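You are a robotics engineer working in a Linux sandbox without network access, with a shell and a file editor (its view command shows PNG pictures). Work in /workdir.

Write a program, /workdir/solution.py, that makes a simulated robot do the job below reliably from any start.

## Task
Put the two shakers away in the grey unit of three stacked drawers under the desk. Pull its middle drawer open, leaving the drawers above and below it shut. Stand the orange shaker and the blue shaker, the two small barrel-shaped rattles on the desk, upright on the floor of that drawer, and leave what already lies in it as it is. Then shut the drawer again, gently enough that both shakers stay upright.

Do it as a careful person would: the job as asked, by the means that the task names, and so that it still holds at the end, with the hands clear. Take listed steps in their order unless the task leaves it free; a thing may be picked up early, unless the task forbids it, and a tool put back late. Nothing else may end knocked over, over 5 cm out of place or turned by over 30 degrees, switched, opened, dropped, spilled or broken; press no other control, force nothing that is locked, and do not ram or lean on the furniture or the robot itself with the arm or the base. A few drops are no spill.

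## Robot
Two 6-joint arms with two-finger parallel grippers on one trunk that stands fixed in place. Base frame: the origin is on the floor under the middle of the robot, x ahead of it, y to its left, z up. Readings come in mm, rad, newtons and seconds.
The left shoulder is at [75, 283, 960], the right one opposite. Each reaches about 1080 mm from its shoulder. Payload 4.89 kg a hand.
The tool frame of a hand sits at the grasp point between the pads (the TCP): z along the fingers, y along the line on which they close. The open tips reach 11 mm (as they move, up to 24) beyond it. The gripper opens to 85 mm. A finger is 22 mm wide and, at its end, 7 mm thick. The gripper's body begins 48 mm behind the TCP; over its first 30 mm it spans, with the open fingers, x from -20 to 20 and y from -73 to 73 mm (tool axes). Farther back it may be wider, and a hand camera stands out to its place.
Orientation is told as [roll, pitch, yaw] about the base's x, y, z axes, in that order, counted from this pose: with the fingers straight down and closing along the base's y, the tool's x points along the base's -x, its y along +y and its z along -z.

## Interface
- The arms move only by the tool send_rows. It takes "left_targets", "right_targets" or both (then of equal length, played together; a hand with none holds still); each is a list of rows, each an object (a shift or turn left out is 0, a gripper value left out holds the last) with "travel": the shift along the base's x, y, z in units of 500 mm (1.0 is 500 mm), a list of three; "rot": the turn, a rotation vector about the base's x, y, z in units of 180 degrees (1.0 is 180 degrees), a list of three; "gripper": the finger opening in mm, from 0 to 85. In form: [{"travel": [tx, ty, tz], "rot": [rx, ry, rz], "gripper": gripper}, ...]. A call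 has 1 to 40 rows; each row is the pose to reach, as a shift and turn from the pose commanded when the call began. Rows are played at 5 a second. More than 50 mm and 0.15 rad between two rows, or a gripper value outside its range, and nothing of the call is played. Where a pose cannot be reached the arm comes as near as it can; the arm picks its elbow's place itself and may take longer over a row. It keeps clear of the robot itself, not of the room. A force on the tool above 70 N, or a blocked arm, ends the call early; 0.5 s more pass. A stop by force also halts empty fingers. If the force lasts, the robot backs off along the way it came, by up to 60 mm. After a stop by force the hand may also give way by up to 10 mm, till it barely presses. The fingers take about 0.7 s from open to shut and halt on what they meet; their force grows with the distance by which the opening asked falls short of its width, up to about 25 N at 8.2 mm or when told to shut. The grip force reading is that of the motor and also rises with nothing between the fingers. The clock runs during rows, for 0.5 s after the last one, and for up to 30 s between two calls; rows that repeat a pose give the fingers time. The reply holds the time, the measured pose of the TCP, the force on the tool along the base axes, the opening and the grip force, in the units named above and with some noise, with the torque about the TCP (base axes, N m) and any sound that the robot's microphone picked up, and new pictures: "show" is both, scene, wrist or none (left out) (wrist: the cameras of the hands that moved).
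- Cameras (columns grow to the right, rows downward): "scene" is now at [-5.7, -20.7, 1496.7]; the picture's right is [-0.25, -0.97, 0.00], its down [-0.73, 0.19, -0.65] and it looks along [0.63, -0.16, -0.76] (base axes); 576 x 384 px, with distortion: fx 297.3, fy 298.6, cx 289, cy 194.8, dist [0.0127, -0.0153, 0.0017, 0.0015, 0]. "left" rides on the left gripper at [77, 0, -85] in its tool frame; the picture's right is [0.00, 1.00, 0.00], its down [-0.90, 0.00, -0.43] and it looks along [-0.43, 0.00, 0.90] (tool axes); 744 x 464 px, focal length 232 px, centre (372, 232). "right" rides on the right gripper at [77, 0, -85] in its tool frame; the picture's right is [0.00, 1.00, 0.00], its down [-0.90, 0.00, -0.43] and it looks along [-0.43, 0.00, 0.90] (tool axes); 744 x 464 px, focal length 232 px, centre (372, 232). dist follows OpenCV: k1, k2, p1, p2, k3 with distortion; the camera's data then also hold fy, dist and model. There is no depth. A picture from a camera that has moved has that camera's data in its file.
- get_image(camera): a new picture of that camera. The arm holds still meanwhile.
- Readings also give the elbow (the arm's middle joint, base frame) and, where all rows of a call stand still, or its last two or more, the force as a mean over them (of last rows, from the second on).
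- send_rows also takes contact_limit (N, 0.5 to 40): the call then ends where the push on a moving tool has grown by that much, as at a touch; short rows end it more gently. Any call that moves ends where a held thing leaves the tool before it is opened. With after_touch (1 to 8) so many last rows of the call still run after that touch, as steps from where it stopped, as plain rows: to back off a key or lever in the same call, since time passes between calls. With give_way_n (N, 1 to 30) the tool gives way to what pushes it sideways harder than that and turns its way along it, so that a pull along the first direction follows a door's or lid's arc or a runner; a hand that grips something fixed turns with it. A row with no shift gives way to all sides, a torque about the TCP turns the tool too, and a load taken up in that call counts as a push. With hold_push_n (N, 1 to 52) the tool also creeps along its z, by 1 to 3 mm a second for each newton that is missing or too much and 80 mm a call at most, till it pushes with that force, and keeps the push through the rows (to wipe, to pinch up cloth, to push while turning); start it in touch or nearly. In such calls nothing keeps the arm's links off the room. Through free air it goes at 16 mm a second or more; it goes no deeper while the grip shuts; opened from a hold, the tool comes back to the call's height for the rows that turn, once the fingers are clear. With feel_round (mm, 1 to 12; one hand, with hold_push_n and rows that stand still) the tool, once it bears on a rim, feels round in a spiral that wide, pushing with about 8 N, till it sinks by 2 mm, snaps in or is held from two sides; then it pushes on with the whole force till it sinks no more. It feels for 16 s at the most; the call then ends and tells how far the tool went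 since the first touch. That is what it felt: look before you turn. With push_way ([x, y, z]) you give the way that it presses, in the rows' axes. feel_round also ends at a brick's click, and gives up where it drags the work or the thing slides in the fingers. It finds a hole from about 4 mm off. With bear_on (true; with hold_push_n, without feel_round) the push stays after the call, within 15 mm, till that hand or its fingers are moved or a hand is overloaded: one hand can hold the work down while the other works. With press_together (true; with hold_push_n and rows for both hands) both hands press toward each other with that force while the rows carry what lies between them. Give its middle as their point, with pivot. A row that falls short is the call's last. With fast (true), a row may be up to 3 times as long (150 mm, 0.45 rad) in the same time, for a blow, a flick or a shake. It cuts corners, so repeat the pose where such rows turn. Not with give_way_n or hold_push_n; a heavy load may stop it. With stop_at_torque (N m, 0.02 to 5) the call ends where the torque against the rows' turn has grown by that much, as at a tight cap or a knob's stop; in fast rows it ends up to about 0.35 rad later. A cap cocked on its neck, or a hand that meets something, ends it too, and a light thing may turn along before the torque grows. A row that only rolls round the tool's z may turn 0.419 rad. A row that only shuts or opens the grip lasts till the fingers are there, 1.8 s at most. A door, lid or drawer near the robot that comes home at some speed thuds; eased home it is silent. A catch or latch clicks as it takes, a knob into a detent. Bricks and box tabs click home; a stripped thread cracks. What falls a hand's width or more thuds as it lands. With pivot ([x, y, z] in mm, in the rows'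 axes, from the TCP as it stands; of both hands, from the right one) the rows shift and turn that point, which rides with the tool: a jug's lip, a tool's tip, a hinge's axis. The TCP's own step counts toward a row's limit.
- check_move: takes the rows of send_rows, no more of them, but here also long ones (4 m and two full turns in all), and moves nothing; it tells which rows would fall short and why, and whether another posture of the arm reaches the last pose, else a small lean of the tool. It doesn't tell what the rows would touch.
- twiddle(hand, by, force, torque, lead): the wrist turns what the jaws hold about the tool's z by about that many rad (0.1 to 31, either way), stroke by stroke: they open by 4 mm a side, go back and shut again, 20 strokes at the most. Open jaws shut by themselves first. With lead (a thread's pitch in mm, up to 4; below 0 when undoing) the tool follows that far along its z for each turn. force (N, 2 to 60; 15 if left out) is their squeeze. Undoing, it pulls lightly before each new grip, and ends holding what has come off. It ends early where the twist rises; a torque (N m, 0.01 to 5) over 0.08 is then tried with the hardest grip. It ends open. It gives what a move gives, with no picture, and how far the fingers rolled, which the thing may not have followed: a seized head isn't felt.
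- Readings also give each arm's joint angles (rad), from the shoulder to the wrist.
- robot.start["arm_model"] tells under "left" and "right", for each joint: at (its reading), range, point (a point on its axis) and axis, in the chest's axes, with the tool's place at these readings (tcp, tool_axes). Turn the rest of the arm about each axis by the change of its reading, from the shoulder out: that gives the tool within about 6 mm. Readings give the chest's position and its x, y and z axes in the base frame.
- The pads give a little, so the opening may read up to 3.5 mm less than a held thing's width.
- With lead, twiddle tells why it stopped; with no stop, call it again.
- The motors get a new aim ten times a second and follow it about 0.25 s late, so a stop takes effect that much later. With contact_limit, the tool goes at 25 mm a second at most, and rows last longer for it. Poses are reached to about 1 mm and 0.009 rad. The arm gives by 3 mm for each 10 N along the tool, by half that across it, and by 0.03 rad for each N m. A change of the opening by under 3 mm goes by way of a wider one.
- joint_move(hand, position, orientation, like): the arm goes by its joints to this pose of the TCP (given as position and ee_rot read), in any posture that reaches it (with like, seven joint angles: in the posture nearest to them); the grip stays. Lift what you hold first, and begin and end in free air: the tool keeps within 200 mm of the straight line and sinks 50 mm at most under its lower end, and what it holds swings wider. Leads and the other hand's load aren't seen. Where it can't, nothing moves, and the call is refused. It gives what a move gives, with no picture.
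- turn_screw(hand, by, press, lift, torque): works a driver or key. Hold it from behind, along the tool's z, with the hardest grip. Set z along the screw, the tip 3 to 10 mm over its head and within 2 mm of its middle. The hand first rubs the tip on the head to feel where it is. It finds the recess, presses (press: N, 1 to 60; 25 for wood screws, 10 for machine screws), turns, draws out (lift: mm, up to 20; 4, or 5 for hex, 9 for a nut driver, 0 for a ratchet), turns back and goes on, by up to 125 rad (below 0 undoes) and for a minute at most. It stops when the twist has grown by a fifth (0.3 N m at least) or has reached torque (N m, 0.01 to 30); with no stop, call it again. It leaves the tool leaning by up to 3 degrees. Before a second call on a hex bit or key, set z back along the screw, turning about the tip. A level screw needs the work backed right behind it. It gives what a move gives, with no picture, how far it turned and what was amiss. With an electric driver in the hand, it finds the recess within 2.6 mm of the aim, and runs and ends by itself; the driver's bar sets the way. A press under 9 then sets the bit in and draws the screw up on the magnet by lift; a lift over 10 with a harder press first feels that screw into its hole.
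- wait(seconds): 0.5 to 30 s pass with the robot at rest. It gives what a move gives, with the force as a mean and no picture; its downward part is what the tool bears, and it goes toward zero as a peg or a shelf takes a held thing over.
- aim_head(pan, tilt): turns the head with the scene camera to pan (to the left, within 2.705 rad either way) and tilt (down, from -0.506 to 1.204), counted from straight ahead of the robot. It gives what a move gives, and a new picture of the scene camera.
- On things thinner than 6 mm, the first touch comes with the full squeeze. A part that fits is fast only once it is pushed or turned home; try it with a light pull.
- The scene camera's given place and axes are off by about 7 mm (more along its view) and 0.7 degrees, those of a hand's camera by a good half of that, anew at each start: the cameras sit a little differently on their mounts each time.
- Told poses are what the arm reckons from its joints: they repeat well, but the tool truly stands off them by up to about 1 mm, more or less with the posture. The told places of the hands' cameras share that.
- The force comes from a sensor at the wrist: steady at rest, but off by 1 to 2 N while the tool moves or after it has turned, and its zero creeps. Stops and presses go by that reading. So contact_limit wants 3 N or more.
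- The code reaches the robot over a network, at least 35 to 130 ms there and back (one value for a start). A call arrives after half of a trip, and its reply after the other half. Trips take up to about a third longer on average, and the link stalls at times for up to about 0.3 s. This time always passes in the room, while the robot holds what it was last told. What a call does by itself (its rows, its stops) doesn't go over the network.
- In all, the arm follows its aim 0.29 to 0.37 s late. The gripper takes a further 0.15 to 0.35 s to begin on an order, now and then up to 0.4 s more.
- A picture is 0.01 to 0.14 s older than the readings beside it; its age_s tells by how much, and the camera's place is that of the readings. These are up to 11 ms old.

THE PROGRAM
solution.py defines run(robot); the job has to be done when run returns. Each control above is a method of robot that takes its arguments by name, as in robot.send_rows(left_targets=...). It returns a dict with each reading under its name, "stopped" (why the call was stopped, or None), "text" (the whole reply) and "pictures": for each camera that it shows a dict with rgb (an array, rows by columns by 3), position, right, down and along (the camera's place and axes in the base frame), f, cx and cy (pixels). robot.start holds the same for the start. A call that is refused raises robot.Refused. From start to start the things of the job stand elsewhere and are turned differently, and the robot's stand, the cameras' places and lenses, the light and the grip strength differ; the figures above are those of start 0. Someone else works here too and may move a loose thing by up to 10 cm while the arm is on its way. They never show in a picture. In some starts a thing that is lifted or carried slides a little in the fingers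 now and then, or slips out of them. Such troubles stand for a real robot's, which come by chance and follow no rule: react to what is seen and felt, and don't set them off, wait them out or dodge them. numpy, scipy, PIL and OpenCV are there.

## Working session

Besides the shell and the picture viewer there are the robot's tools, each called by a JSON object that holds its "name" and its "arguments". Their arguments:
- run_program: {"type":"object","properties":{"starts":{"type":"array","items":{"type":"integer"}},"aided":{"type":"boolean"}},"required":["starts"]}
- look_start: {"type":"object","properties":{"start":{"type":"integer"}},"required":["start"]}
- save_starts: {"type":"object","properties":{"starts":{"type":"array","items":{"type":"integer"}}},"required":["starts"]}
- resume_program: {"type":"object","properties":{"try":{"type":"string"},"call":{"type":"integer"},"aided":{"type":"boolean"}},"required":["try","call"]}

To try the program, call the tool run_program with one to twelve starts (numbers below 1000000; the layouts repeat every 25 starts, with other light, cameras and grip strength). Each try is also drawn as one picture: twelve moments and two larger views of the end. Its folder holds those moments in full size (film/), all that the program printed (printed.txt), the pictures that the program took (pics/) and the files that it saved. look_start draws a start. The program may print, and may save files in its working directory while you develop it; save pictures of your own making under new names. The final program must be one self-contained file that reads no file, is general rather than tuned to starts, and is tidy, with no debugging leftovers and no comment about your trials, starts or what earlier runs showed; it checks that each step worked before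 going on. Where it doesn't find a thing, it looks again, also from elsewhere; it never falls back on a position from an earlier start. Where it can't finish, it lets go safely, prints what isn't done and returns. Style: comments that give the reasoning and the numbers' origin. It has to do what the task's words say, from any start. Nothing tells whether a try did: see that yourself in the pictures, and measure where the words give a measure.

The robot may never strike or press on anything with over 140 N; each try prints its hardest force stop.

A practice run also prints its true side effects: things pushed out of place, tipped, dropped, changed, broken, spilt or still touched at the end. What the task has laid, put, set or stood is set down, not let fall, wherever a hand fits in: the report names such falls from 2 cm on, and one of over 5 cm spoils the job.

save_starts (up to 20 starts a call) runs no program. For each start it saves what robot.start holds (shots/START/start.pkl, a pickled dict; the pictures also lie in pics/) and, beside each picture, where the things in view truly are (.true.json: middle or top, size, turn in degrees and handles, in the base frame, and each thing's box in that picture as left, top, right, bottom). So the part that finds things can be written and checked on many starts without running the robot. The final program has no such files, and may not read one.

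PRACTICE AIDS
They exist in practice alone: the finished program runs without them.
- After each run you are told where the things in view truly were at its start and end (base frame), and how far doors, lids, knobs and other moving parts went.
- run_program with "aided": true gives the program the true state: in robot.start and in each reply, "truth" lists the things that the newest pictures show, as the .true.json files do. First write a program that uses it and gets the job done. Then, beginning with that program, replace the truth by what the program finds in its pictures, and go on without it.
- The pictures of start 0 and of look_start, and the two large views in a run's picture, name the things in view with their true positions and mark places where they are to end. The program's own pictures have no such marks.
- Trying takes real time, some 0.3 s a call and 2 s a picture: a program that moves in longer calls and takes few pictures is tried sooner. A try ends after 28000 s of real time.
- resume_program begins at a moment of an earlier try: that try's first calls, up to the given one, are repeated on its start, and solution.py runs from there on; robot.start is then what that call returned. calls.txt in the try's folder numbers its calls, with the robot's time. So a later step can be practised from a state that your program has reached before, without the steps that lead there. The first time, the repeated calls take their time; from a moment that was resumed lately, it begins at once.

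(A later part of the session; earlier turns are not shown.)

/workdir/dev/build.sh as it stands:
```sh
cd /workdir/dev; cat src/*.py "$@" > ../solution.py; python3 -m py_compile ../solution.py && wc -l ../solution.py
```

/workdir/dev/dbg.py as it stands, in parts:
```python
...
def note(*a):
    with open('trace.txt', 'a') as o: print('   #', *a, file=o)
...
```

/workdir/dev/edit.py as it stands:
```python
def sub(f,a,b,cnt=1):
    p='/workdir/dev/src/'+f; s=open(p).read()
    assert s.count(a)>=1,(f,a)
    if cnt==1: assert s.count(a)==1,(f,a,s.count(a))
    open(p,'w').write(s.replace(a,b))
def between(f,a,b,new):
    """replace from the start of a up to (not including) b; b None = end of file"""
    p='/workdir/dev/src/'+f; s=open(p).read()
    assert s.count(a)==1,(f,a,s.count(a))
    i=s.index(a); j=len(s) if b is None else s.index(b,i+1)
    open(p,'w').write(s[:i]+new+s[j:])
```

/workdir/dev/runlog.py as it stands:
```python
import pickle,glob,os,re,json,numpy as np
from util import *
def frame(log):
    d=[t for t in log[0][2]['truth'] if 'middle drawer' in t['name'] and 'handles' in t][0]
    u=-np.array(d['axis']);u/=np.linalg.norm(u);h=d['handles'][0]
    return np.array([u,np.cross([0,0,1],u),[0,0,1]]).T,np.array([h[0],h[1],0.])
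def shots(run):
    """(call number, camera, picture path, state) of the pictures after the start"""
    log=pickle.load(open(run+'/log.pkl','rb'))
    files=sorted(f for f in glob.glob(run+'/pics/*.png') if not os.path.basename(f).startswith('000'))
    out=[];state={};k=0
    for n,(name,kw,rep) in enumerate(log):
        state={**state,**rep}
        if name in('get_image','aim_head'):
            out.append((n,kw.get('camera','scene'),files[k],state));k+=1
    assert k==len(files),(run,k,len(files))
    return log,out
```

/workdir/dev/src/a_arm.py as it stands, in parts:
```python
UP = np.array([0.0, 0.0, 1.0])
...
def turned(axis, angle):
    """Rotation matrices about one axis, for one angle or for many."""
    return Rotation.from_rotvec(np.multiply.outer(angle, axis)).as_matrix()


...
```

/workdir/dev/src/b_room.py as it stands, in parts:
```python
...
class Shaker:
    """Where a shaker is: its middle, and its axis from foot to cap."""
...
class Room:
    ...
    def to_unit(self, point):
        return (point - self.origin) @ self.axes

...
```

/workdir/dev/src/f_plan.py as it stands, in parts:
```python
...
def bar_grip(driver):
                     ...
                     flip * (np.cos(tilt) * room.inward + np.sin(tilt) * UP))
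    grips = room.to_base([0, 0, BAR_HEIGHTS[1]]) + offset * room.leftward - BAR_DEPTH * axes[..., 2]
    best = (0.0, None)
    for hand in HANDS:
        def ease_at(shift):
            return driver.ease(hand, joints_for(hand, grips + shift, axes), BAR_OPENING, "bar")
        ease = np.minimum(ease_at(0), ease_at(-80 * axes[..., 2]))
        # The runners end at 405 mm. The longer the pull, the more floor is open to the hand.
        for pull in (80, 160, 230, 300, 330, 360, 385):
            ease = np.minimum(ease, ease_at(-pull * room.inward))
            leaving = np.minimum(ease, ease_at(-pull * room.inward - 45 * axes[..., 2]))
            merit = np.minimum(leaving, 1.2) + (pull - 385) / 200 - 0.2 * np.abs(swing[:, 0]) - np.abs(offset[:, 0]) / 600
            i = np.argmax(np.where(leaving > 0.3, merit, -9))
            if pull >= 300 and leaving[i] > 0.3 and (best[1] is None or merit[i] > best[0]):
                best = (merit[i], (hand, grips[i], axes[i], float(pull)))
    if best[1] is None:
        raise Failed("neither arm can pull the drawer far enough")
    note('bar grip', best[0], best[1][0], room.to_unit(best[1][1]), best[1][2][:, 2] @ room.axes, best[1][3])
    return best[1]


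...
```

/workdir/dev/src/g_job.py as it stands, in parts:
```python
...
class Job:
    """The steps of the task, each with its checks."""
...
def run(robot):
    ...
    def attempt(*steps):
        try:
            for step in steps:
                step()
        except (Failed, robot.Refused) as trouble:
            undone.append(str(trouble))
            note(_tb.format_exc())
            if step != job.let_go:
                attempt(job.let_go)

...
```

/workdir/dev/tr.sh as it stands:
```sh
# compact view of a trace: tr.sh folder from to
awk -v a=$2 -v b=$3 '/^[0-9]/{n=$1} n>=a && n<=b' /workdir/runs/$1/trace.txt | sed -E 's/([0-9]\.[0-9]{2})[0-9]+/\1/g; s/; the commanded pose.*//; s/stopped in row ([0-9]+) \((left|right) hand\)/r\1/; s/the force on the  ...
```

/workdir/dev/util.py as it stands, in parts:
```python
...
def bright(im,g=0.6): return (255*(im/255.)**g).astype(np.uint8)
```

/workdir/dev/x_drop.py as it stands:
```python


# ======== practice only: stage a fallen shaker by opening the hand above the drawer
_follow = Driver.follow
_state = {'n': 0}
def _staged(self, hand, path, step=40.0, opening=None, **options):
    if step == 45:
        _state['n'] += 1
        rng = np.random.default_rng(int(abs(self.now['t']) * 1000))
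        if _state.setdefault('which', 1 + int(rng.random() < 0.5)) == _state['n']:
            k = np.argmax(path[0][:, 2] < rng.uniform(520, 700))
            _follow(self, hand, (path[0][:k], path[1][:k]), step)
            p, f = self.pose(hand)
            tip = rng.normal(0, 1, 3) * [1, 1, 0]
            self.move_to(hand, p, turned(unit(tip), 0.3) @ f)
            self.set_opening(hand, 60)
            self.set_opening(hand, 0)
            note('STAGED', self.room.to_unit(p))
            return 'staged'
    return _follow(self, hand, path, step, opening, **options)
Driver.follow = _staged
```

View /workdir/view/sum.png

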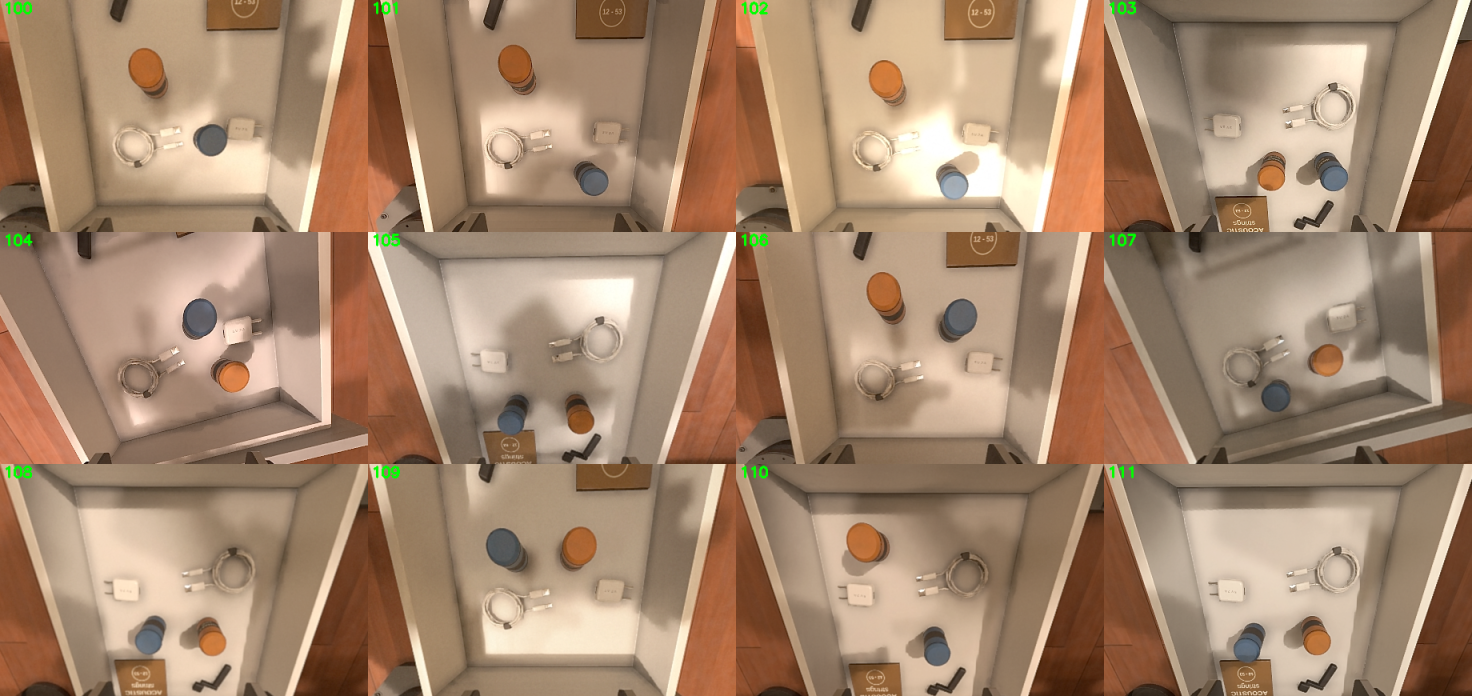

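```bash
cd /workdir/dev; sh tr.sh 026_start103 40 66 | grep -v "route\|fit\|eye" | cut -c1-130; python3 - <<'E'
from runlog import *
log,sh=shots('../runs/026_start103')
ims=[cv2.imread(f)[60:400,172:572] for n,c,f,st in sh if n in (44,46) or 60<n<66][:4]
cv2.imwrite('../view/a.png',bright(np.hstack(ims),.7))
E
```

```text
40 left 6 {'cl': 6} t 112.1 [900.2, 236.7, 848] F [0.2, -0.6, -0.6] w 85.2 g 0.2 
41 pic 'left'}
   # again 0.61
   # near 0 [-0.2  0.3  0. ] 1.0
42 left 6 {'cl': 6} t 115.1 [918.8, 255.1, 804.5] F [-0.5, -0.3, 0.8] w 85.2 g 0.1 
43 left 1 t 117.8 [918.7, 255.1, 804.5] F [-0.7, -0.1, 0.6] w 41.6 g 24.0 
44 pic 'left'}
45 left 11 t 120.8 [696.8, 168.2, 825] F [0.8, -1.1, -0.2] w 41.6 g 23.7 
46 pic 'left'}
   # slide ((0.71), (-0.5)) 0.25 -7.29
47 left 10 {'cl': 4} t 123.1 [696.9, 168.1, 804.4] F [-0.3, 0.5, 0.9] w 41.6 g 23.2 STOP r8: touch
   # down -0.10 True
48 left 1 t 124.6 [696.9, 168.1, 804.4] F [-0.8, 0.3, 0] w 66.0 g 0.0 
49 left 5 t 126.3 [696.7, 168.2, 874.3] F [-0.7, 0.2, -0.7] w 66.0 g 0.0 
50 left 36 t 135.1 [528.8, -48.8, 562.7] F [-5.3, 7.2, -5.2] w 66.0 g 0.1 
51 left 1 t 136.3 [528.8, -48.8, 562.7] F [-5, 7.2, -5] w 84.8 g 0.0 
52 pic 'left'}
   # spots 82 set()
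53 left 15 t 140.4 [662.4, 84.9, 1015.8] F [-5.7, 8.1, -5.7] w 84.8 g 0.1 
54 pic 'left'}
   # transfer blue right 0.0 -1.28 -2.15 [-231.34  -52.    367.  ]
   # transfer blue right -12.0 -0.97 -2.59 [-105.34   74.    367.  ]
55 left 25 t 150.7 [429.6, 469.8, 1079.9] F [-0.9, 1, -2.8] w 84.8 g 0.0 
56 right 22 t 155.9 [682.2, 155.1, 902.8] F [-0.3, -0.2, -0.7] w 85.2 g 0.0 
57 pic 'right'}
   # again 0.81
   # near 50.0 [-0.5 -1.4  0. ] 1.0
58 right 6 {'cl': 6} t 158.8 [688.7, 159.8, 853.7] F [0.8, -0.1, 0.5] w 85.2 g 0.1 
59 pic 'right'}
   # again 0.79
   # near 0 [-0.7 -1.6  0. ] 1.0
60 right 6 {'cl': 6} t 161.7 [695.9, 167.2, 805.4] F [-0.2, -0.1, -0.1] w 85.2 g 0.1 
61 right 1 t 164.0 [696, 167.2, 805.4] F [0.2, -0.1, -0.4] w 42.0 g 23.3 
62 pic 'right'}
63 right 12 t 167.2 [696.1, 167.7, 825] F [-0.5, 1.7, -0.7] w 42.0 g 23.5 
64 pic 'right'}
   # slide ((0.58), (-0.20)) 0.64 -0.39
65 right 15 t 170.9 [568.7, 96.5, 426.4] F [-0.8, 1.3, -0.6] w 42.0 g 23.0 
66 right 17 {'cl': 4} t 174.5 [569.4, 96.7, 367.1] F [0.1, 0.1, 1.1] w 42.0 g 23.2 STOP r15: touch
   # down 0.10 True
```

View /workdir/view/a.png

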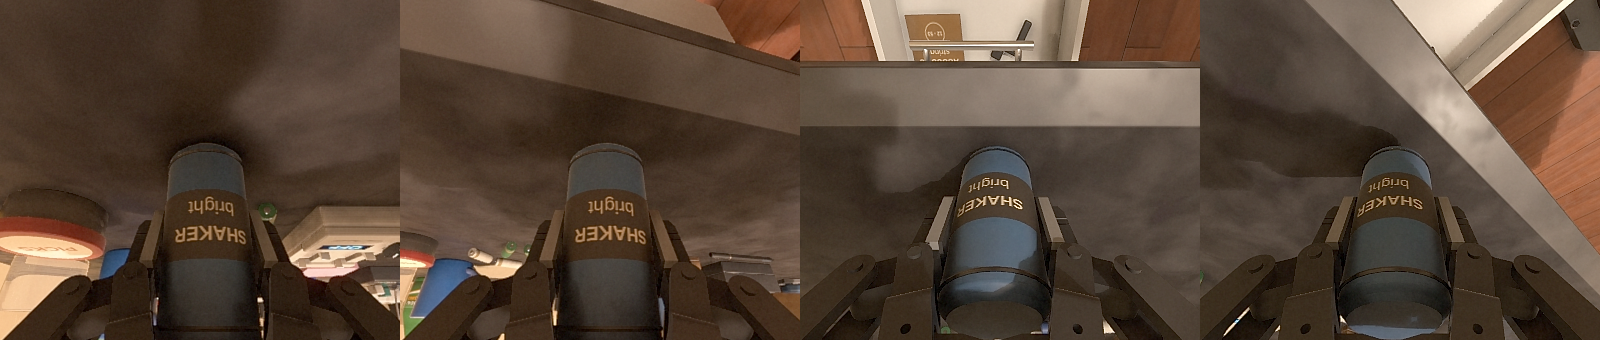

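```bash
cd /workdir/dev; python3 - <<'E'
from edit import *
sub('f_plan.py',"for pull in (80, 160, 230, 300, 330, 360, 385):","for pull in (80, 160, 220, 270, 300, 330, 360, 385):")
sub('f_plan.py',"if pull >= 300 and","if pull >= 270 and")
sub('g_job.py',"except (Failed, robot.Refused) as trouble:","except Exception as trouble:")
E
sh build.sh dbg.py
```

```text
1666 ../solution.py
```

{"name": "run_program", "arguments": {"starts": [112,113,114,115,116,117,118,119,120,121,122,123], "aided": false}}

```text
start 112: the program ran to its end; ended at 161 s after 65 calls; force stops 0; side effects: none; picture: runs/027_start112/film.png
truly, at the start (base frame, mm): middle drawer unit drawer middle [847.0, 268.0, 349.0], slid to 0.0 (shut 0.0, open 405.0); shaker middle [547.0, 307.0, 795.0], turned 39.0 degrees; shaker middle [762.0, 158.0, 795.0], turned 15.0 degrees; marker middle [784.0, 429.0, 757.0], turned -41.0 degrees; drive middle [762.0, 536.0, 808.0], turned -45.0 degrees; charger switch middle [864.0, 420.0, 780.0], turned to -12.0 degrees (shut -12.0, open 12.0); drive middle [792.0, 566.0, 808.0], turned -45.0 degrees; pen middle [640.0, 575.0, 754.0], turned -48.0 degrees; copy button middle [681.0, 627.0, 805.0], slid to -0.0 (shut 0.0, open 2.0); battery charger middle [907.0, 426.0, 765.0], turned -45.0 degrees; drive rack middle [792.0, 566.0, 765.0], turned -45.0 degrees; drive middle [822.0, 595.0, 808.0], turned -45.0 degrees; battery middle [938.0, 348.0, 757.0], turned -37.0 degrees; battery middle [955.0, 318.0, 757.0], turned -59.0 degrees; dock switch middle [625.0, 682.0, 806.0], turned to -12.0 degrees (shut -12.0, open 12.0); drive dock middle [674.0, 674.0, 777.0], turned -45.0 degrees
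truly, at the end (base frame, mm): middle drawer unit drawer middle [847.0, 268.0, 349.0], slid to -0.0 (shut 0.0, open 405.0); pen middle [640.0, 575.0, 754.0], turned -48.0 degrees; drive middle [762.0, 536.0, 808.0], turned -45.0 degrees; drive dock middle [674.0, 674.0, 777.0], turned -45.0 degrees
truly, parts that move: middle drawer unit drawer slides from 0 (shut) to 405 (open) mm: 0 at the start, 0 to 384.7 on the way, -0 at the end; charger switch turns from -12 (shut) to 12 (open) degrees: -12 at the start, -12 to -12 on the way, -12 at the end; copy button slides from 0 (shut) to 2 (open) mm: -0 at the start, -0 to -0 on the way, -0 at the end; dock switch turns from -12 (shut) to 12 (open) degrees: -12 at the start, -12 to -12 on the way, -12 at the end; top drawer unit drawer slides from 0 (shut) to 405 (open) mm: 0 at the start, 0 to 0 on the way, 0 at the end; bottom drawer unit drawer slides from 0 (shut) to 405 (open) mm: 0 at the start, 0 to 0 on the way, 0 at the end; second spring contact slides from 0 (shut) to 4 (open) mm: -0 at the start, -0 to -0 on the way, -0 at the end; microphone switch turns from -12 (shut) to 12 (open) degrees: -12 at the start, -12 to -12 on the way, -12 at the end
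Both shakers stand in the middle drawer, and it is shut.

start 113: the program ran to its end; ended at 158 s after 64 calls; force stops 0; side effects: none; picture: runs/027_start113/film.png
truly, at the start (base frame, mm): middle drawer unit drawer middle [883.0, 233.0, 349.0], slid to 0.0 (shut 0.0, open 405.0); shaker middle [699.0, 330.0, 795.0], turned -26.0 degrees; shaker middle [946.0, -124.0, 795.0], turned 127.0 degrees; marker middle [820.0, 394.0, 757.0], turned -41.0 degrees; drive middle [797.0, 501.0, 808.0], turned -45.0 degrees; pen middle [675.0, 539.0, 754.0], turned -48.0 degrees; copy button middle [716.0, 592.0, 805.0], slid to -0.0 (shut 0.0, open 2.0); drive middle [827.0, 531.0, 808.0], turned -45.0 degrees; charger switch middle [899.0, 385.0, 780.0], turned to -12.0 degrees (shut -12.0, open 12.0); drive rack middle [827.0, 531.0, 765.0], turned -45.0 degrees; dock switch middle [660.0, 647.0, 806.0], turned to -12.0 degrees (shut -12.0, open 12.0); drive middle [857.0, 560.0, 808.0], turned -45.0 degrees; drive dock middle [709.0, 638.0, 777.0], turned -45.0 degrees; battery charger middle [942.0, 391.0, 765.0], turned -45.0 degrees; battery middle [974.0, 313.0, 757.0], turned -37.0 degrees
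truly, at the end (base frame, mm): middle drawer unit drawer middle [883.0, 233.0, 349.0], slid to -0.0 (shut 0.0, open 405.0); microphone switch middle [478.0, 811.0, 866.0], turned to -12.0 degrees (shut -12.0, open 12.0); pen middle [675.0, 539.0, 754.0], turned -48.0 degrees; microphone middle [484.0, 838.0, 862.0], turned -45.0 degrees; drive dock middle [709.0, 638.0, 777.0], turned -45.0 degrees
truly, parts that move: middle drawer unit drawer slides from 0 (shut) to 405 (open) mm: 0 at the start, 0 to 382.8 on the way, -0 at the end; copy button slides from 0 (shut) to 2 (open) mm: -0 at the start, -0 to -0 on the way, -0 at the end; charger switch turns from -12 (shut) to 12 (open) degrees: -12 at the start, -12 to -12 on the way, -12 at the end; dock switch turns from -12 (shut) to 12 (open) degrees: -12 at the start, -12 to -12 on the way, -12 at the end; top drawer unit drawer slides from 0 (shut) to 405 (open) mm: 0 at the start, 0 to 0 on the way, 0 at the end; bottom drawer unit drawer slides from 0 (shut) to 405 (open) mm: 0 at the start, 0 to 0 on the way, 0 at the end; microphone switch turns from -12 (shut) to 12 (open) degrees: -12 at the start, -12 to -12 on the way, -12 at the end
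Both shakers stand in the middle drawer, and it is shut.

start 114: the program ran to its end; ended at 250 s after 84 calls; force stops 0; side effects: none; picture: runs/027_start114/film.png
truly, at the start (base frame, mm): middle drawer unit drawer middle [888.0, 40.0, 349.0], slid to 0.0 (shut 0.0, open 405.0); shaker middle [824.0, 206.0, 795.0], turned 33.0 degrees; shaker middle [721.0, -249.0, 795.0], turned 166.0 degrees; guitar pick middle [969.0, -219.0, 751.0], turned -90.0 degrees; guitar pick middle [1013.0, -265.0, 751.0], turned -40.0 degrees; tin lid middle [1000.0, -140.0, 778.0], turned -90.0 degrees; pick tin middle [1000.0, -140.0, 765.0], turned -90.0 degrees
truly, at the end (base frame, mm): middle drawer unit drawer middle [888.0, 40.0, 349.0], slid to 0.0 (shut 0.0, open 405.0)
truly, parts that move: middle drawer unit drawer slides from 0 (shut) to 405 (open) mm: 0 at the start, 0 to 330.1 on the way, 0 at the end; top drawer unit drawer slides from 0 (shut) to 405 (open) mm: 0 at the start, 0 to 0 on the way, 0 at the end; bottom drawer unit drawer slides from 0 (shut) to 405 (open) mm: 0 at the start, 0 to 0 on the way, 0 at the end; charger switch turns from -12 (shut) to 12 (open) degrees: -12 at the start, -12 to -12 on the way, -12 at the end; copy button slides from 0 (shut) to 2 (open) mm: -0 at the start, -0 to -0 on the way, -0 at the end; first spring contact slides from 0 (shut) to 4 (open) mm: -0 at the start, -0 to -0 on the way, -0 at the end; second spring contact slides from 0 (shut) to 4 (open) mm: -0 at the start, -0 to -0 on the way, -0 at the end
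Both shakers stand in the middle drawer, and it is shut.

start 115: the program ran to its end; ended at 157 s after 65 calls; force stops 0; side effects: none; picture: runs/027_start115/film.png
truly, at the start (base frame, mm): middle drawer unit drawer middle [883.0, 233.0, 349.0], slid to 0.0 (shut 0.0, open 405.0); shaker middle [782.0, 48.0, 795.0], turned -169.0 degrees; shaker middle [868.0, 130.0, 795.0], turned 168.0 degrees; marker middle [820.0, 394.0, 757.0], turned -41.0 degrees; drive middle [797.0, 501.0, 808.0], turned -45.0 degrees; charger switch middle [899.0, 385.0, 780.0], turned to -12.0 degrees (shut -12.0, open 12.0); drive middle [827.0, 531.0, 808.0], turned -45.0 degrees; pen middle [675.0, 539.0, 754.0], turned -48.0 degrees; copy button middle [716.0, 592.0, 805.0], slid to -0.0 (shut 0.0, open 2.0); second spring contact middle [951.0, 371.0, 776.0], slid to -0.0 (shut 0.0, open 4.0); drive rack middle [827.0, 531.0, 765.0], turned -45.0 degrees; battery charger middle [942.0, 391.0, 765.0], turned -45.0 degrees; drive middle [857.0, 560.0, 808.0], turned -45.0 degrees; battery middle [974.0, 313.0, 757.0], turned -37.0 degrees; battery middle [990.0, 283.0, 757.0], turned -59.0 degrees; dock switch middle [660.0, 647.0, 806.0], turned to -12.0 degrees (shut -12.0, open 12.0)
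truly, at the end (base frame, mm): middle drawer unit drawer middle [883.0, 233.0, 349.0], slid to -0.0 (shut 0.0, open 405.0); pen middle [675.0, 539.0, 754.0], turned -48.0 degrees; microphone middle [484.0, 838.0, 862.0], turned -45.0 degrees; drive dock middle [709.0, 638.0, 777.0], turned -45.0 degrees
truly, parts that move: middle drawer unit drawer slides from 0 (shut) to 405 (open) mm: 0 at the start, 0 to 384 on the way, -0 at the end; charger switch turns from -12 (shut) to 12 (open) degrees: -12 at the start, -12 to -12 on the way, -12 at the end; copy button slides from 0 (shut) to 2 (open) mm: -0 at the start, -0 to -0 on the way, -0 at the end; second spring contact slides from 0 (shut) to 4 (open) mm: -0 at the start, -0 to -0 on the way, -0 at the end; dock switch turns from -12 (shut) to 12 (open) degrees: -12 at the start, -12 to -12 on the way, -12 at the end; top drawer unit drawer slides from 0 (shut) to 405 (open) mm: 0 at the start, 0 to 0 on the way, 0 at the end; bottom drawer unit drawer slides from 0 (shut) to 405 (open) mm: 0 at the start, 0 to 0 on the way, 0 at the end; microphone switch turns from -12 (shut) to 12 (open) degrees: -12 at the start, -12 to -12 on the way, -12 at the end
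Both shakers stand in the middle drawer, and it is shut.

start 116: the program ran to its end; ended at 156 s after 64 calls; force stops 0; side effects: none; picture: runs/027_start116/film.png
truly, at the start (base frame, mm): middle drawer unit drawer middle [918.0, 197.0, 349.0], slid to 0.0 (shut 0.0, open 405.0); shaker middle [858.0, -23.0, 795.0], turned -125.0 degrees; shaker middle [981.0, -1.0, 795.0], turned 101.0 degrees; marker middle [855.0, 358.0, 757.0], turned -41.0 degrees
truly, at the end (base frame, mm): middle drawer unit drawer middle [918.0, 197.0, 349.0], slid to -0.0 (shut 0.0, open 405.0); microphone middle [520.0, 803.0, 862.0], turned -45.0 degrees; pen middle [710.0, 504.0, 754.0], turned -48.0 degrees
truly, parts that move: middle drawer unit drawer slides from 0 (shut) to 405 (open) mm: 0 at the start, 0 to 383.8 on the way, -0 at the end; top drawer unit drawer slides from 0 (shut) to 405 (open) mm: 0 at the start, 0 to 0 on the way, 0 at the end; bottom drawer unit drawer slides from 0 (shut) to 405 (open) mm: 0 at the start, 0 to 0 on the way, 0 at the end; dock switch turns from -12 (shut) to 12 (open) degrees: -12 at the start, -12 to -12 on the way, -12 at the end; copy button slides from 0 (shut) to 2 (open) mm: -0 at the start, -0 to -0 on the way, -0 at the end; charger switch turns from -12 (shut) to 12 (open) degrees: -12 at the start, -12 to -12 on the way, -12 at the end; first spring contact slides from 0 (shut) to 4 (open) mm: -0 at the start, -0 to -0 on the way, -0 at the end; microphone switch turns from -12 (shut) to 12 (open) degrees: -12 at the start, -12 to -12 on the way, -12 at the end
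Both shakers stand in the middle drawer, and it is shut.

start 117: the program ran to its end; ended at 165 s after 65 calls; force stops 0; side effects: none; picture: runs/027_start117/film.png
truly, at the start (base frame, mm): middle drawer unit drawer middle [883.0, 232.0, 349.0], slid to 0.0 (shut 0.0, open 405.0); shaker middle [789.0, 281.0, 795.0], turned 30.0 degrees; shaker middle [774.0, 59.0, 795.0], turned -90.0 degrees; marker middle [820.0, 393.0, 757.0], turned -41.0 degrees; pen middle [675.0, 539.0, 754.0], turned -48.0 degrees; drive middle [798.0, 501.0, 808.0], turned -45.0 degrees; copy button middle [716.0, 592.0, 805.0], slid to -0.0 (shut 0.0, open 2.0); charger switch middle [899.0, 384.0, 780.0], turned to -12.0 degrees (shut -12.0, open 12.0); drive middle [827.0, 530.0, 808.0], turned -45.0 degrees; dock switch middle [661.0, 647.0, 806.0], turned to -12.0 degrees (shut -12.0, open 12.0); drive rack middle [827.0, 530.0, 765.0], turned -45.0 degrees; drive dock middle [709.0, 638.0, 777.0], turned -45.0 degrees
truly, at the end (base frame, mm): middle drawer unit drawer middle [883.0, 232.0, 349.0], slid to 0.0 (shut 0.0, open 405.0); microphone switch middle [478.0, 810.0, 866.0], turned to -12.0 degrees (shut -12.0, open 12.0); pen middle [675.0, 539.0, 754.0], turned -48.0 degrees; microphone middle [484.0, 838.0, 862.0], turned -45.0 degrees; drive dock middle [709.0, 638.0, 777.0], turned -45.0 degrees
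truly, parts that move: middle drawer unit drawer slides from 0 (shut) to 405 (open) mm: 0 at the start, 0 to 383.8 on the way, 0 at the end; copy button slides from 0 (shut) to 2 (open) mm: -0 at the start, -0 to -0 on the way, -0 at the end; charger switch turns from -12 (shut) to 12 (open) degrees: -12 at the start, -12 to -12 on the way, -12 at the end; dock switch turns from -12 (shut) to 12 (open) degrees: -12 at the start, -12 to -12 on the way, -12 at the end; top drawer unit drawer slides from 0 (shut) to 405 (open) mm: 0 at the start, 0 to 0 on the way, 0 at the end; bottom drawer unit drawer slides from 0 (shut) to 405 (open) mm: 0 at the start, 0 to 0 on the way, 0 at the end; first spring contact slides from 0 (shut) to 4 (open) mm: -0 at the start, -0 to -0 on the way, -0 at the end; second spring contact slides from 0 (shut) to 4 (open) mm: -0 at the start, -0 to -0 on the way, -0 at the end
Both shakers stand in the middle drawer, and it is shut.

start 118: the program ran to its end; ended at 166 s after 66 calls; force stops 0; side effects: none; picture: runs/027_start118/film.png
truly, at the start (base frame, mm): middle drawer unit drawer middle [883.0, 303.0, 349.0], slid to 0.0 (shut 0.0, open 405.0); shaker middle [904.0, 242.0, 795.0], turned 86.0 degrees; shaker middle [915.0, 52.0, 795.0], turned -139.0 degrees; pen middle [675.0, 610.0, 754.0], turned -48.0 degrees; marker middle [820.0, 464.0, 757.0], turned -41.0 degrees; drive middle [798.0, 571.0, 808.0], turned -45.0 degrees
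truly, at the end (base frame, mm): middle drawer unit drawer middle [883.0, 303.0, 349.0], slid to 0.0 (shut 0.0, open 405.0); pen middle [675.0, 610.0, 754.0], turned -48.0 degrees; dock switch middle [661.0, 717.0, 806.0], turned to -12.0 degrees (shut -12.0, open 12.0)
truly, parts that move: middle drawer unit drawer slides from 0 (shut) to 405 (open) mm: 0 at the start, 0 to 330.1 on the way, 0 at the end; top drawer unit drawer slides from 0 (shut) to 405 (open) mm: 0 at the start, 0 to 0 on the way, 0 at the end; bottom drawer unit drawer slides from 0 (shut) to 405 (open) mm: 0 at the start, 0 to 0 on the way, 0 at the end; charger switch turns from -12 (shut) to 12 (open) degrees: -12 at the start, -12 to -12 on the way, -12 at the end; dock switch turns from -12 (shut) to 12 (open) degrees: -12 at the start, -12 to -12 on the way, -12 at the end; copy button slides from 0 (shut) to 2 (open) mm: -0 at the start, -0 to -0 on the way, -0 at the end; second spring contact slides from 0 (shut) to 4 (open) mm: -0 at the start, -0 to -0 on the way, -0 at the end; first spring contact slides from 0 (shut) to 4 (open) mm: -0 at the start, -0 to -0 on the way, -0 at the end
Both shakers stand in the middle drawer, and it is shut.

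start 119: the program ran to its end; ended at 173 s after 65 calls; force stops 0; side effects: none; picture: runs/027_start119/film.png
truly, at the start (base frame, mm): middle drawer unit drawer middle [918.0, 268.0, 349.0], slid to 0.0 (shut 0.0, open 405.0); shaker middle [612.0, 336.0, 795.0], turned 7.0 degrees; shaker middle [1062.0, 93.0, 795.0], turned 167.0 degrees; drive middle [833.0, 536.0, 808.0], turned -45.0 degrees; marker middle [855.0, 429.0, 757.0], turned -41.0 degrees; pen middle [710.0, 575.0, 754.0], turned -48.0 degrees; drive middle [863.0, 566.0, 808.0], turned -45.0 degrees; copy button middle [752.0, 627.0, 805.0], slid to -0.0 (shut 0.0, open 2.0); charger switch middle [934.0, 420.0, 780.0], turned to -12.0 degrees (shut -12.0, open 12.0); drive rack middle [863.0, 566.0, 765.0], turned -45.0 degrees; drive middle [892.0, 595.0, 808.0], turned -45.0 degrees; dock switch middle [696.0, 682.0, 806.0], turned to -12.0 degrees (shut -12.0, open 12.0); drive dock middle [744.0, 674.0, 777.0], turned -45.0 degrees; battery charger middle [978.0, 426.0, 765.0], turned -45.0 degrees; battery middle [1009.0, 348.0, 757.0], turned -37.0 degrees; battery middle [1026.0, 318.0, 757.0], turned -59.0 degrees
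truly, at the end (base frame, mm): middle drawer unit drawer middle [918.0, 268.0, 349.0], slid to 0.0 (shut 0.0, open 405.0); pen middle [710.0, 575.0, 754.0], turned -48.0 degrees
truly, parts that move: middle drawer unit drawer slides from 0 (shut) to 405 (open) mm: 0 at the start, 0 to 361.9 on the way, 0 at the end; copy button slides from 0 (shut) to 2 (open) mm: -0 at the start, -0 to -0 on the way, -0 at the end; charger switch turns from -12 (shut) to 12 (open) degrees: -12 at the start, -12 to -12 on the way, -12 at the end; dock switch turns from -12 (shut) to 12 (open) degrees: -12 at the start, -12 to -12 on the way, -12 at the end; top drawer unit drawer slides from 0 (shut) to 405 (open) mm: 0 at the start, 0 to 0 on the way, 0 at the end; bottom drawer unit drawer slides from 0 (shut) to 405 (open) mm: 0 at the start, 0 to 0 on the way, 0 at the end
Both shakers stand in the middle drawer, and it is shut.

start 120: the program ran to its end; ended at 167 s after 64 calls; force stops 0; side effects: none; picture: runs/027_start120/film.png
truly, at the start (base frame, mm): middle drawer unit drawer middle [883.0, 303.0, 349.0], slid to 0.0 (shut 0.0, open 405.0); shaker middle [769.0, 438.0, 795.0], turned 45.0 degrees; shaker middle [827.0, 376.0, 795.0], turned -92.0 degrees; drive middle [798.0, 571.0, 808.0], turned -45.0 degrees; pen middle [675.0, 610.0, 754.0], turned -48.0 degrees; copy button middle [716.0, 663.0, 805.0], slid to -0.0 (shut 0.0, open 2.0); marker middle [820.0, 464.0, 757.0], turned -41.0 degrees; drive middle [827.0, 601.0, 808.0], turned -45.0 degrees; dock switch middle [661.0, 717.0, 806.0], turned to -12.0 degrees (shut -12.0, open 12.0); charger switch middle [899.0, 455.0, 780.0], turned to -12.0 degrees (shut -12.0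, open 12.0); drive rack middle [827.0, 601.0, 765.0], turned -45.0 degrees; drive middle [857.0, 631.0, 808.0], turned -45.0 degrees; drive dock middle [709.0, 709.0, 777.0], turned -45.0 degrees; battery charger middle [942.0, 461.0, 765.0], turned -45.0 degrees
truly, at the end (base frame, mm): middle drawer unit drawer middle [883.0, 303.0, 349.0], slid to -0.0 (shut 0.0, open 405.0); pen middle [675.0, 610.0, 754.0], turned -48.0 degrees; dock switch middle [661.0, 717.0, 806.0], turned to -12.0 degrees (shut -12.0, open 12.0)
truly, parts that move: middle drawer unit drawer slides from 0 (shut) to 405 (open) mm: 0 at the start, 0 to 329.6 on the way, -0 at the end; copy button slides from 0 (shut) to 2 (open) mm: -0 at the start, -0 to -0 on the way, -0 at the end; dock switch turns from -12 (shut) to 12 (open) degrees: -12 at the start, -12 to -12 on the way, -12 at the end; charger switch turns from -12 (shut) to 12 (open) degrees: -12 at the start, -12 to -12 on the way, -12 at the end; top drawer unit drawer slides from 0 (shut) to 405 (open) mm: 0 at the start, 0 to 0 on the way, 0 at the end; bottom drawer unit drawer slides from 0 (shut) to 405 (open) mm: 0 at the start, 0 to 0 on the way, 0 at the end; first spring contact slides from 0 (shut) to 4 (open) mm: -0 at the start, -0 to -0 on the way, -0 at the end; second spring contact slides from 0 (shut) to 4 (open) mm: -0 at the start, -0 to -0 on the way, -0 at the end
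Both shakers stand in the middle drawer, and it is shut.

start 121: the program ran to its end; ended at 249 s after 101 calls; force stops 0; side effects: none; picture: runs/027_start121/film.png
truly, at the start (base frame, mm): middle drawer unit drawer middle [883.0, 232.0, 349.0], slid to 0.0 (shut 0.0, open 405.0); shaker middle [817.0, 263.0, 795.0], turned 113.0 degrees; shaker middle [962.0, 199.0, 795.0], turned -84.0 degrees; marker middle [820.0, 393.0, 757.0], turned -41.0 degrees; drive middle [798.0, 501.0, 808.0], turned -45.0 degrees; pen middle [675.0, 539.0, 754.0], turned -48.0 degrees; charger switch middle [899.0, 384.0, 780.0], turned to -12.0 degrees (shut -12.0, open 12.0); drive middle [827.0, 530.0, 808.0], turned -45.0 degrees; copy button middle [716.0, 592.0, 805.0], slid to -0.0 (shut 0.0, open 2.0); first spring contact middle [923.0, 399.0, 776.0], slid to -0.0 (shut 0.0, open 4.0); drive rack middle [827.0, 530.0, 765.0], turned -45.0 degrees; second spring contact middle [951.0, 371.0, 776.0], slid to -0.0 (shut 0.0, open 4.0); drive middle [857.0, 560.0, 808.0], turned -45.0 degrees; battery charger middle [942.0, 391.0, 765.0], turned -45.0 degrees; dock switch middle [661.0, 647.0, 806.0], turned to -12.0 degrees (shut -12.0, open 12.0); drive dock middle [709.0, 638.0, 777.0], turned -45.0 degrees
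truly, at the end (base frame, mm): middle drawer unit drawer middle [883.0, 232.0, 349.0], slid to 0.0 (shut 0.0, open 405.0); shaker middle [880.0, 130.0, 357.0], turned -52.0 degrees; shaker middle [941.0, 251.0, 357.0], turned -91.0 degrees; dock switch middle [661.0, 647.0, 806.0], turned to -12.0 degrees (shut -12.0, open 12.0); microphone switch middle [478.0, 810.0, 866.0], turned to -12.0 degrees (shut -12.0, open 12.0); copy button middle [716.0, 592.0, 805.0], slid to -0.0 (shut 0.0, open 2.0); pen middle [675.0, 539.0, 754.0], turned -48.0 degrees; microphone middle [484.0, 838.0, 862.0], turned -45.0 degrees; drive dock middle [709.0, 638.0, 777.0], turned -45.0 degrees
truly, parts that move: middle drawer unit drawer slides from 0 (shut) to 405 (open) mm: 0 at the start, 0 to 384.2 on the way, 0 at the end; charger switch turns from -12 (shut) to 12 (open) degrees: -12 at the start, -12 to -12 on the way, -12 at the end; copy button slides from 0 (shut) to 2 (open) mm: -0 at the start, -0 to -0 on the way, -0 at the end; first spring contact slides from 0 (shut) to 4 (open) mm: -0 at the start, -0 to -0 on the way, -0 at the end; second spring contact slides from 0 (shut) to 4 (open) mm: -0 at the start, -0 to -0 on the way, -0 at the end; dock switch turns from -12 (shut) to 12 (open) degrees: -12 at the start, -12 to -12 on the way, -12 at the end; top drawer unit drawer slides from 0 (shut) to 405 (open) mm: 0 at the start, 0 to 0 on the way, 0 at the end; bottom drawer unit drawer slides from 0 (shut) to 405 (open) mm: 0 at the start, 0 to 0 on the way, 0 at the end
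Both shakers stand in the middle drawer, and it is shut.

start 122: the program ran to its end; ended at 162 s after 65 calls; force stops 0; side effects: none; picture: runs/027_start122/film.png
truly, at the start (base frame, mm): middle drawer unit drawer middle [847.0, 268.0, 349.0], slid to 0.0 (shut 0.0, open 405.0); shaker middle [792.0, 229.0, 795.0], turned -152.0 degrees; shaker middle [958.0, -40.0, 795.0], turned -24.0 degrees; marker middle [784.0, 429.0, 757.0], turned -41.0 degrees; drive middle [762.0, 536.0, 808.0], turned -45.0 degrees; charger switch middle [864.0, 420.0, 780.0], turned to -12.0 degrees (shut -12.0, open 12.0); pen middle [640.0, 575.0, 754.0], turned -48.0 degrees
truly, at the end (base frame, mm): middle drawer unit drawer middle [847.0, 268.0, 349.0], slid to 0.0 (shut 0.0, open 405.0); shaker middle [935.0, 280.0, 357.0], turned -8.0 degrees; pen middle [640.0, 575.0, 754.0], turned -48.0 degrees; drive middle [762.0, 536.0, 808.0], turned -45.0 degrees; drive dock middle [674.0, 674.0, 777.0], turned -45.0 degrees
truly, parts that move: middle drawer unit drawer slides from 0 (shut) to 405 (open) mm: 0 at the start, 0 to 384.3 on the way, 0 at the end; charger switch turns from -12 (shut) to 12 (open) degrees: -12 at the start, -12 to -12 on the way, -12 at the end; top drawer unit drawer slides from 0 (shut) to 405 (open) mm: 0 at the start, 0 to 0 on the way, 0 at the end; bottom drawer unit drawer slides from 0 (shut) to 405 (open) mm: 0 at the start, 0 to 0 on the way, 0 at the end; dock switch turns from -12 (shut) to 12 (open) degrees: -12 at the start, -12 to -12 on the way, -12 at the end; copy button slides from 0 (shut) to 2 (open) mm: -0 at the start, -0 to -0 on the way, -0 at the end; microphone switch turns from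 -12 (shut) to 12 (open) degrees: -12 at the start, -12 to -12 on the way, -12 at the end; second spring contact slides from 0 (shut) to 4 (open) mm: -0 at the start, -0 to -0 on the way, -0 at the end
Both shakers stand in the middle drawer, and it is shut.

start 123: the program ran to its end; ended at 183 s after 67 calls; force stops 0; side effects: none; picture: runs/027_start123/film.png
truly, at the start (base frame, mm): middle drawer unit drawer middle [847.0, 268.0, 349.0], slid to 0.0 (shut 0.0, open 405.0); shaker middle [745.0, 338.0, 795.0], turned -55.0 degrees; shaker middle [1006.0, -23.0, 795.0], turned 83.0 degrees; marker middle [784.0, 429.0, 757.0], turned -41.0 degrees; charger switch middle [864.0, 420.0, 780.0], turned to -12.0 degrees (shut -12.0, open 12.0); drive middle [762.0, 536.0, 808.0], turned -45.0 degrees; drive middle [792.0, 566.0, 808.0], turned -45.0 degrees; battery charger middle [907.0, 426.0, 765.0], turned -45.0 degrees; battery middle [938.0, 348.0, 757.0], turned -37.0 degrees; drive rack middle [792.0, 566.0, 765.0], turned -45.0 degrees; drive middle [822.0, 595.0, 808.0], turned -45.0 degrees; battery middle [955.0, 318.0, 757.0], turned -59.0 degrees; pen middle [640.0, 575.0, 754.0], turned -48.0 degrees; copy button middle [681.0, 627.0, 805.0], slid to -0.0 (shut 0.0, open 2.0); battery middle [1026.0, 320.0, 757.0], turned -21.0 degrees; battery middle [1034.0, 386.0, 757.0], turned 17.0 degrees
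truly, at the end (base frame, mm): middle drawer unit drawer middle [847.0, 268.0, 349.0], slid to -0.0 (shut 0.0, open 405.0); shaker middle [830.0, 177.0, 357.0], turned 141.0 degrees; shaker middle [911.0, 297.0, 357.0], turned 143.0 degrees; dock switch middle [625.0, 682.0, 806.0], turned to -12.0 degrees (shut -12.0, open 12.0); pen middle [640.0, 575.0, 754.0], turned -48.0 degrees; copy button middle [681.0, 627.0, 805.0], slid to -0.0 (shut 0.0, open 2.0); drive middle [762.0, 536.0, 808.0], turned -45.0 degrees; drive dock middle [674.0, 674.0, 777.0], turned -45.0 degrees
truly, parts that move: middle drawer unit drawer slides from 0 (shut) to 405 (open) mm: 0 at the start, 0 to 382.6 on the way, -0 at the end; charger switch turns from -12 (shut) to 12 (open) degrees: -12 at the start, -12 to -12 on the way, -12 at the end; copy button slides from 0 (shut) to 2 (open) mm: -0 at the start, -0 to -0 on the way, -0 at the end; dock switch turns from -12 (shut) to 12 (open) degrees: -12 at the start, -12 to -12 on the way, -12 at the end; top drawer unit drawer slides from 0 (shut) to 405 (open) mm: 0 at the start, 0 to 0 on the way, 0 at the end; bottom drawer unit drawer slides from 0 (shut) to 405 (open) mm: 0 at the start, 0 to 0 on the way, 0 at the end; first spring contact slides from 0 (shut) to 4 (open) mm: -0 at the start, -0 to -0 on the way, -0 at the end; second spring contact slides from 0 (shut) to 4 (open) mm: -0 at the start, -0 to -0 on the way, -0 at the end
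Both shakers stand in the middle drawer, and it is shut.
```

```bash
cd /workdir/dev; python3 t_sum.py 027; for r in 114 121; do echo $r; sh tr.sh 027_start$r 14 999 | grep -v "route\|# eye\|transfer\|spots\|again" | awk '/^[0-9]/{n=$1; if ($0 ~ /STOP/) print; next} {print n, $0}' | cut -c1-130 | head -40; done
```

```text
027_start112 shut0.9
027_start113 shut1.7
027_start114 7:bar[0.94, 9.66] 28:slide[0.8, 1.3, 0.7, 20.3] 29:down 20 True shut1.6
027_start115 shut1.6
027_start116 shut1.2
027_start117 7:bar[0.9, 11.72] shut1.9
027_start118 shut0.0
027_start119 shut0.2
027_start120 shut1.9
027_start121 47:slide[0.5, 0.5, 0.6, 18.4] 48:down 19 True 65:slide[0.6, -0.5, 0.6, 17.5] 66:down 21 True shut2.2
027_start122 shut0.7
027_start123 7:bar[0.81, 10.67] shut2.3
114
19    # fit blue (0.83, [45, -289, 795]) (0.25, [54, -313, 771])
19    # fit orange (0.83, [150, 168, 795]) (0.32, [169, 183, 771])
21    # near 50.0 [-3.4 -2.2  0. ] 1.0
23    # near 0 [-4.4 -1.2  0. ] 1.0
28    # slide ((0.76), (1.29)) 0.68 20.29
29 left 9 {'cl': 4} t 86.2 [711.4, 26, 824.8] F [0.1, -0.1, 0.2] w 41.2 g 42.1 STOP r3: touch
29    # down 19.79 True
36    # fit blue (0.82, [45, -290, 795]) (0.24, [55, -315, 771])
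36    # fit orange (0.62, [36, -13, 795]) (0.13, [62, -51, 771])
38    # near 50.0 [-3.4 -0.5  0. ] 1.0
40    # near 0 [-4.3  0.9  0. ] 1.0
45    # slide ((0.78), (1.29)) 0.73 -0.10
47 left 17 {'cl': 4} t 139.4 [499.7, -13.7, 369] F [0.7, 0.3, 0.4] w 41.6 g 43.6 STOP r15: touch
47    # down 2.0 True
52    # fit orange (0.31, [-177, -52, 357]) (0.08, [-186, -87, 333])
54    # fit blue (0.82, [45, -289, 795]) (0.22, [54, -314, 771])
57    # near 50.0 [-3.   1.1  0. ] 1.0
59    # near 0 [-2.9  1.3  0. ] 1.0
64    # slide ((0.57), (0.10)) 0.60 0.20
66 right 17 {'cl': 4} t 184.0 [583.7, 0.3, 366.9] F [0.3, 0.8, 0.1] w 42.3 g 43.0 STOP r15: touch
66    # down -0.10 True
71    # fit blue (0.61, [-89, -39, 357]) (0.09, [-115, -65, 333])
71    # fit orange (0.4, [-177, -52, 357]) (0.08, [-189, -97, 333])
75    # bar 0.87 1.30
79 left 15 {'cl': 10} t 235.0 [671.2, 68.6, 370.9] F [-1.8, 1.3, 1.6] w 11.5 g 45.4 STOP r12: touch
79    # shut 1.57 True
82    # bar 0.93 0.26
84    # cpu 47.34
121
19    # fit orange (0.77, [193, 71, 795]) (0.29, [214, 77, 771])
19    # fit blue (0.82, [247, -77, 795]) (0.15, [272, -81, 771])
22    # near 50.0 [-4.9 -5.1  0. ] 1.0
24    # near 0 [-5.1 -5.3  0. ] 1.0
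29    # slide ((0.83), (1.29)) 0.68 0.70
31 left 18 {'cl': 4} t 93.0 [608.9, -140.3, 367.1] F [0, -0.4, 0.5] w 41.6 g 28.6 STOP r16: touch
31    # down 0.10 True
36    # fit orange (0.38, [-242, -64, 357]) (0.11, [-235, -85, 333])
38    # fit blue (0.79, [249, -72, 795]) (0.12, [275, -75, 771])
40    # near 50.0 [-1.9 -8.7  0. ] 1.0
42    # near 0 [-2.1 -8.2  0. ] 1.0
47    # slide ((0.54), (0.5)) 0.61 18.39
48 left 10 {'cl': 4} t 128.4 [755.9, 121.2, 824.4] F [-0.6, -0.3, 0.9] w 41.3 g 28.3 STOP r4: touch
48    # down 19.39 True
53    # fit orange (0.37, [-242, -65, 357]) (0.09, [-235, -87, 333])
55    # fit blue (0.57, [49, 17, 795]) (0.05, [87, -11, 771])
58    # near 50.0 [-1.6 -5.4  0. ] 1.0
60    # near 0 [-2.  -5.5  0. ] 1.0
65    # slide ((0.58), (-0.5)) 0.58 17.5
66 right 10 {'cl': 4} t 170.0 [752.4, 117.6, 825.2] F [-0.2, -0.1, 0.8] w 41.3 g 28.2 STOP r3: touch
66    # down 20.70 True
71    # fit orange (0.53, [-249, -67, 357]) (0.2, [-12, -86, 333])
73    # fit blue (0.81, [41, 15, 795]) (0.16, [102, 28, 771])
75    # near 50.0 [-0.1 -0.1  0. ] 1.0
77    # near 0 [-0.3 -0.3  0. ] 1.0
82    # slide ((0.66), (0.5)) 0.61 -0.20
84 right 17 {'cl': 4} t 207.4 [667.9, -22, 366.2] F [0.2, 0.1, 0.5] w 41.6 g 27.9 STOP r16: touch
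84    # down -0.80 True
89    # fit orange (0.49, [-249, -67, 357]) (0.14, [-18, -85, 333])
89    # fit blue (0.54, [-121, -25, 357]) (0.2, [-67, -27, 333])
92    # bar 0.93 1.12
96 right 15 {'cl': 10} t 236.5 [731.1, 75.5, 371.1] F [0.4, -0.4, 0.9] w 11.5 g 29.3 STOP r12: touch
96    # shut 2.15 True
99    # bar 0.87 2.59
101    # cpu 26.93
```

View /workdir/view/sum.png

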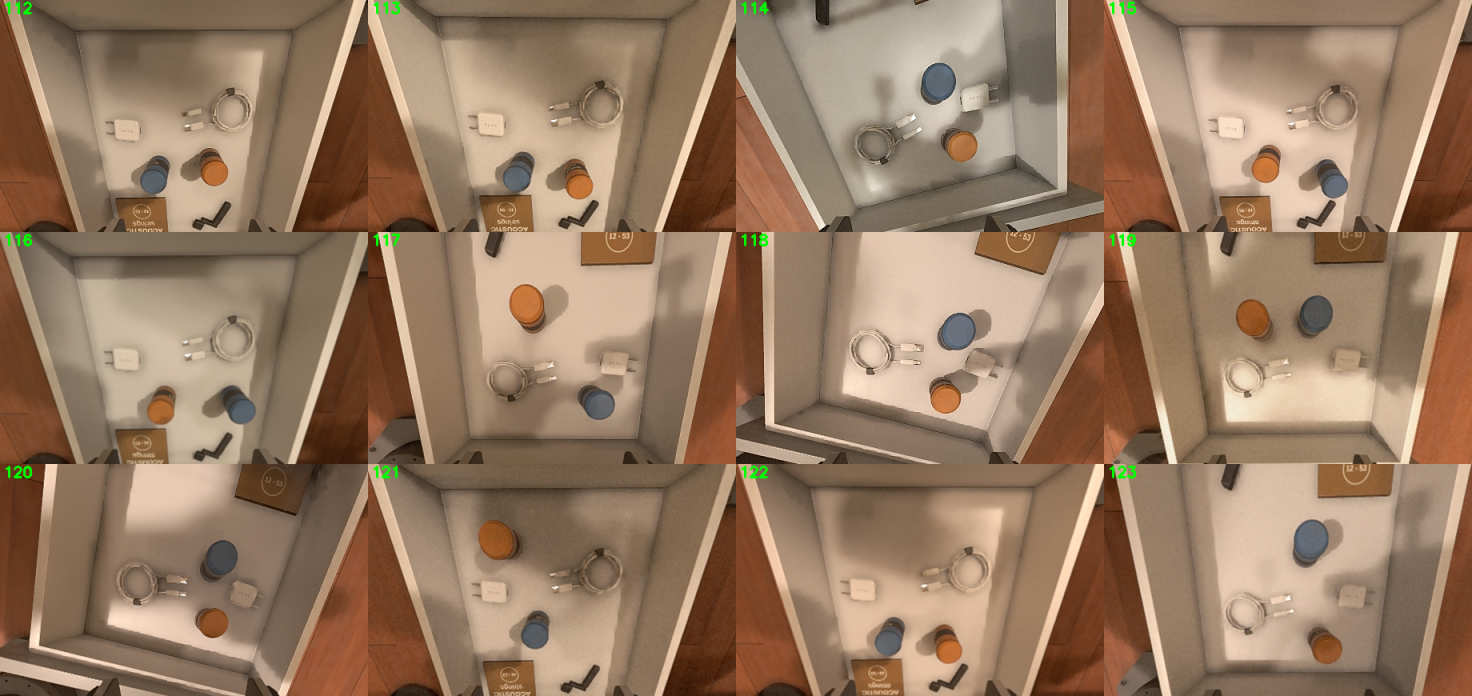

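```bash
cd /workdir/dev; cat > x_move.py <<'E'


# ======== practice only: act as if each shaker had been moved after it was seen
_survey = Job.survey_desk
_done = set()
def _stale(self, name):
    _survey(self, name)
    if name not in _done and name in self.room.shakers:
        _done.add(name)
        rng = np.random.default_rng(int(self.driver.now['t'] * 1000))
        for _ in range(50):
            c = self.room.shakers[name].centre + turned(UP, rng.uniform(0, 7))[:, 0] * rng.uniform(60, 100)
            u, v, _ = self.room.to_unit(c)
            if 10 < u < 260 and abs(v) < 330 and all(np.linalg.norm(c - s.centre) > 58 for s in self.room.shakers.values()):
                note('STAGED move', c - self.room.shakers[name].centre)
                self.room.shakers[name] = Shaker(c)
                break
Job.survey_desk = _stale
E
sh build.sh x_move.py x_drop.py dbg.py
```

```text
1705 ../solution.py
```

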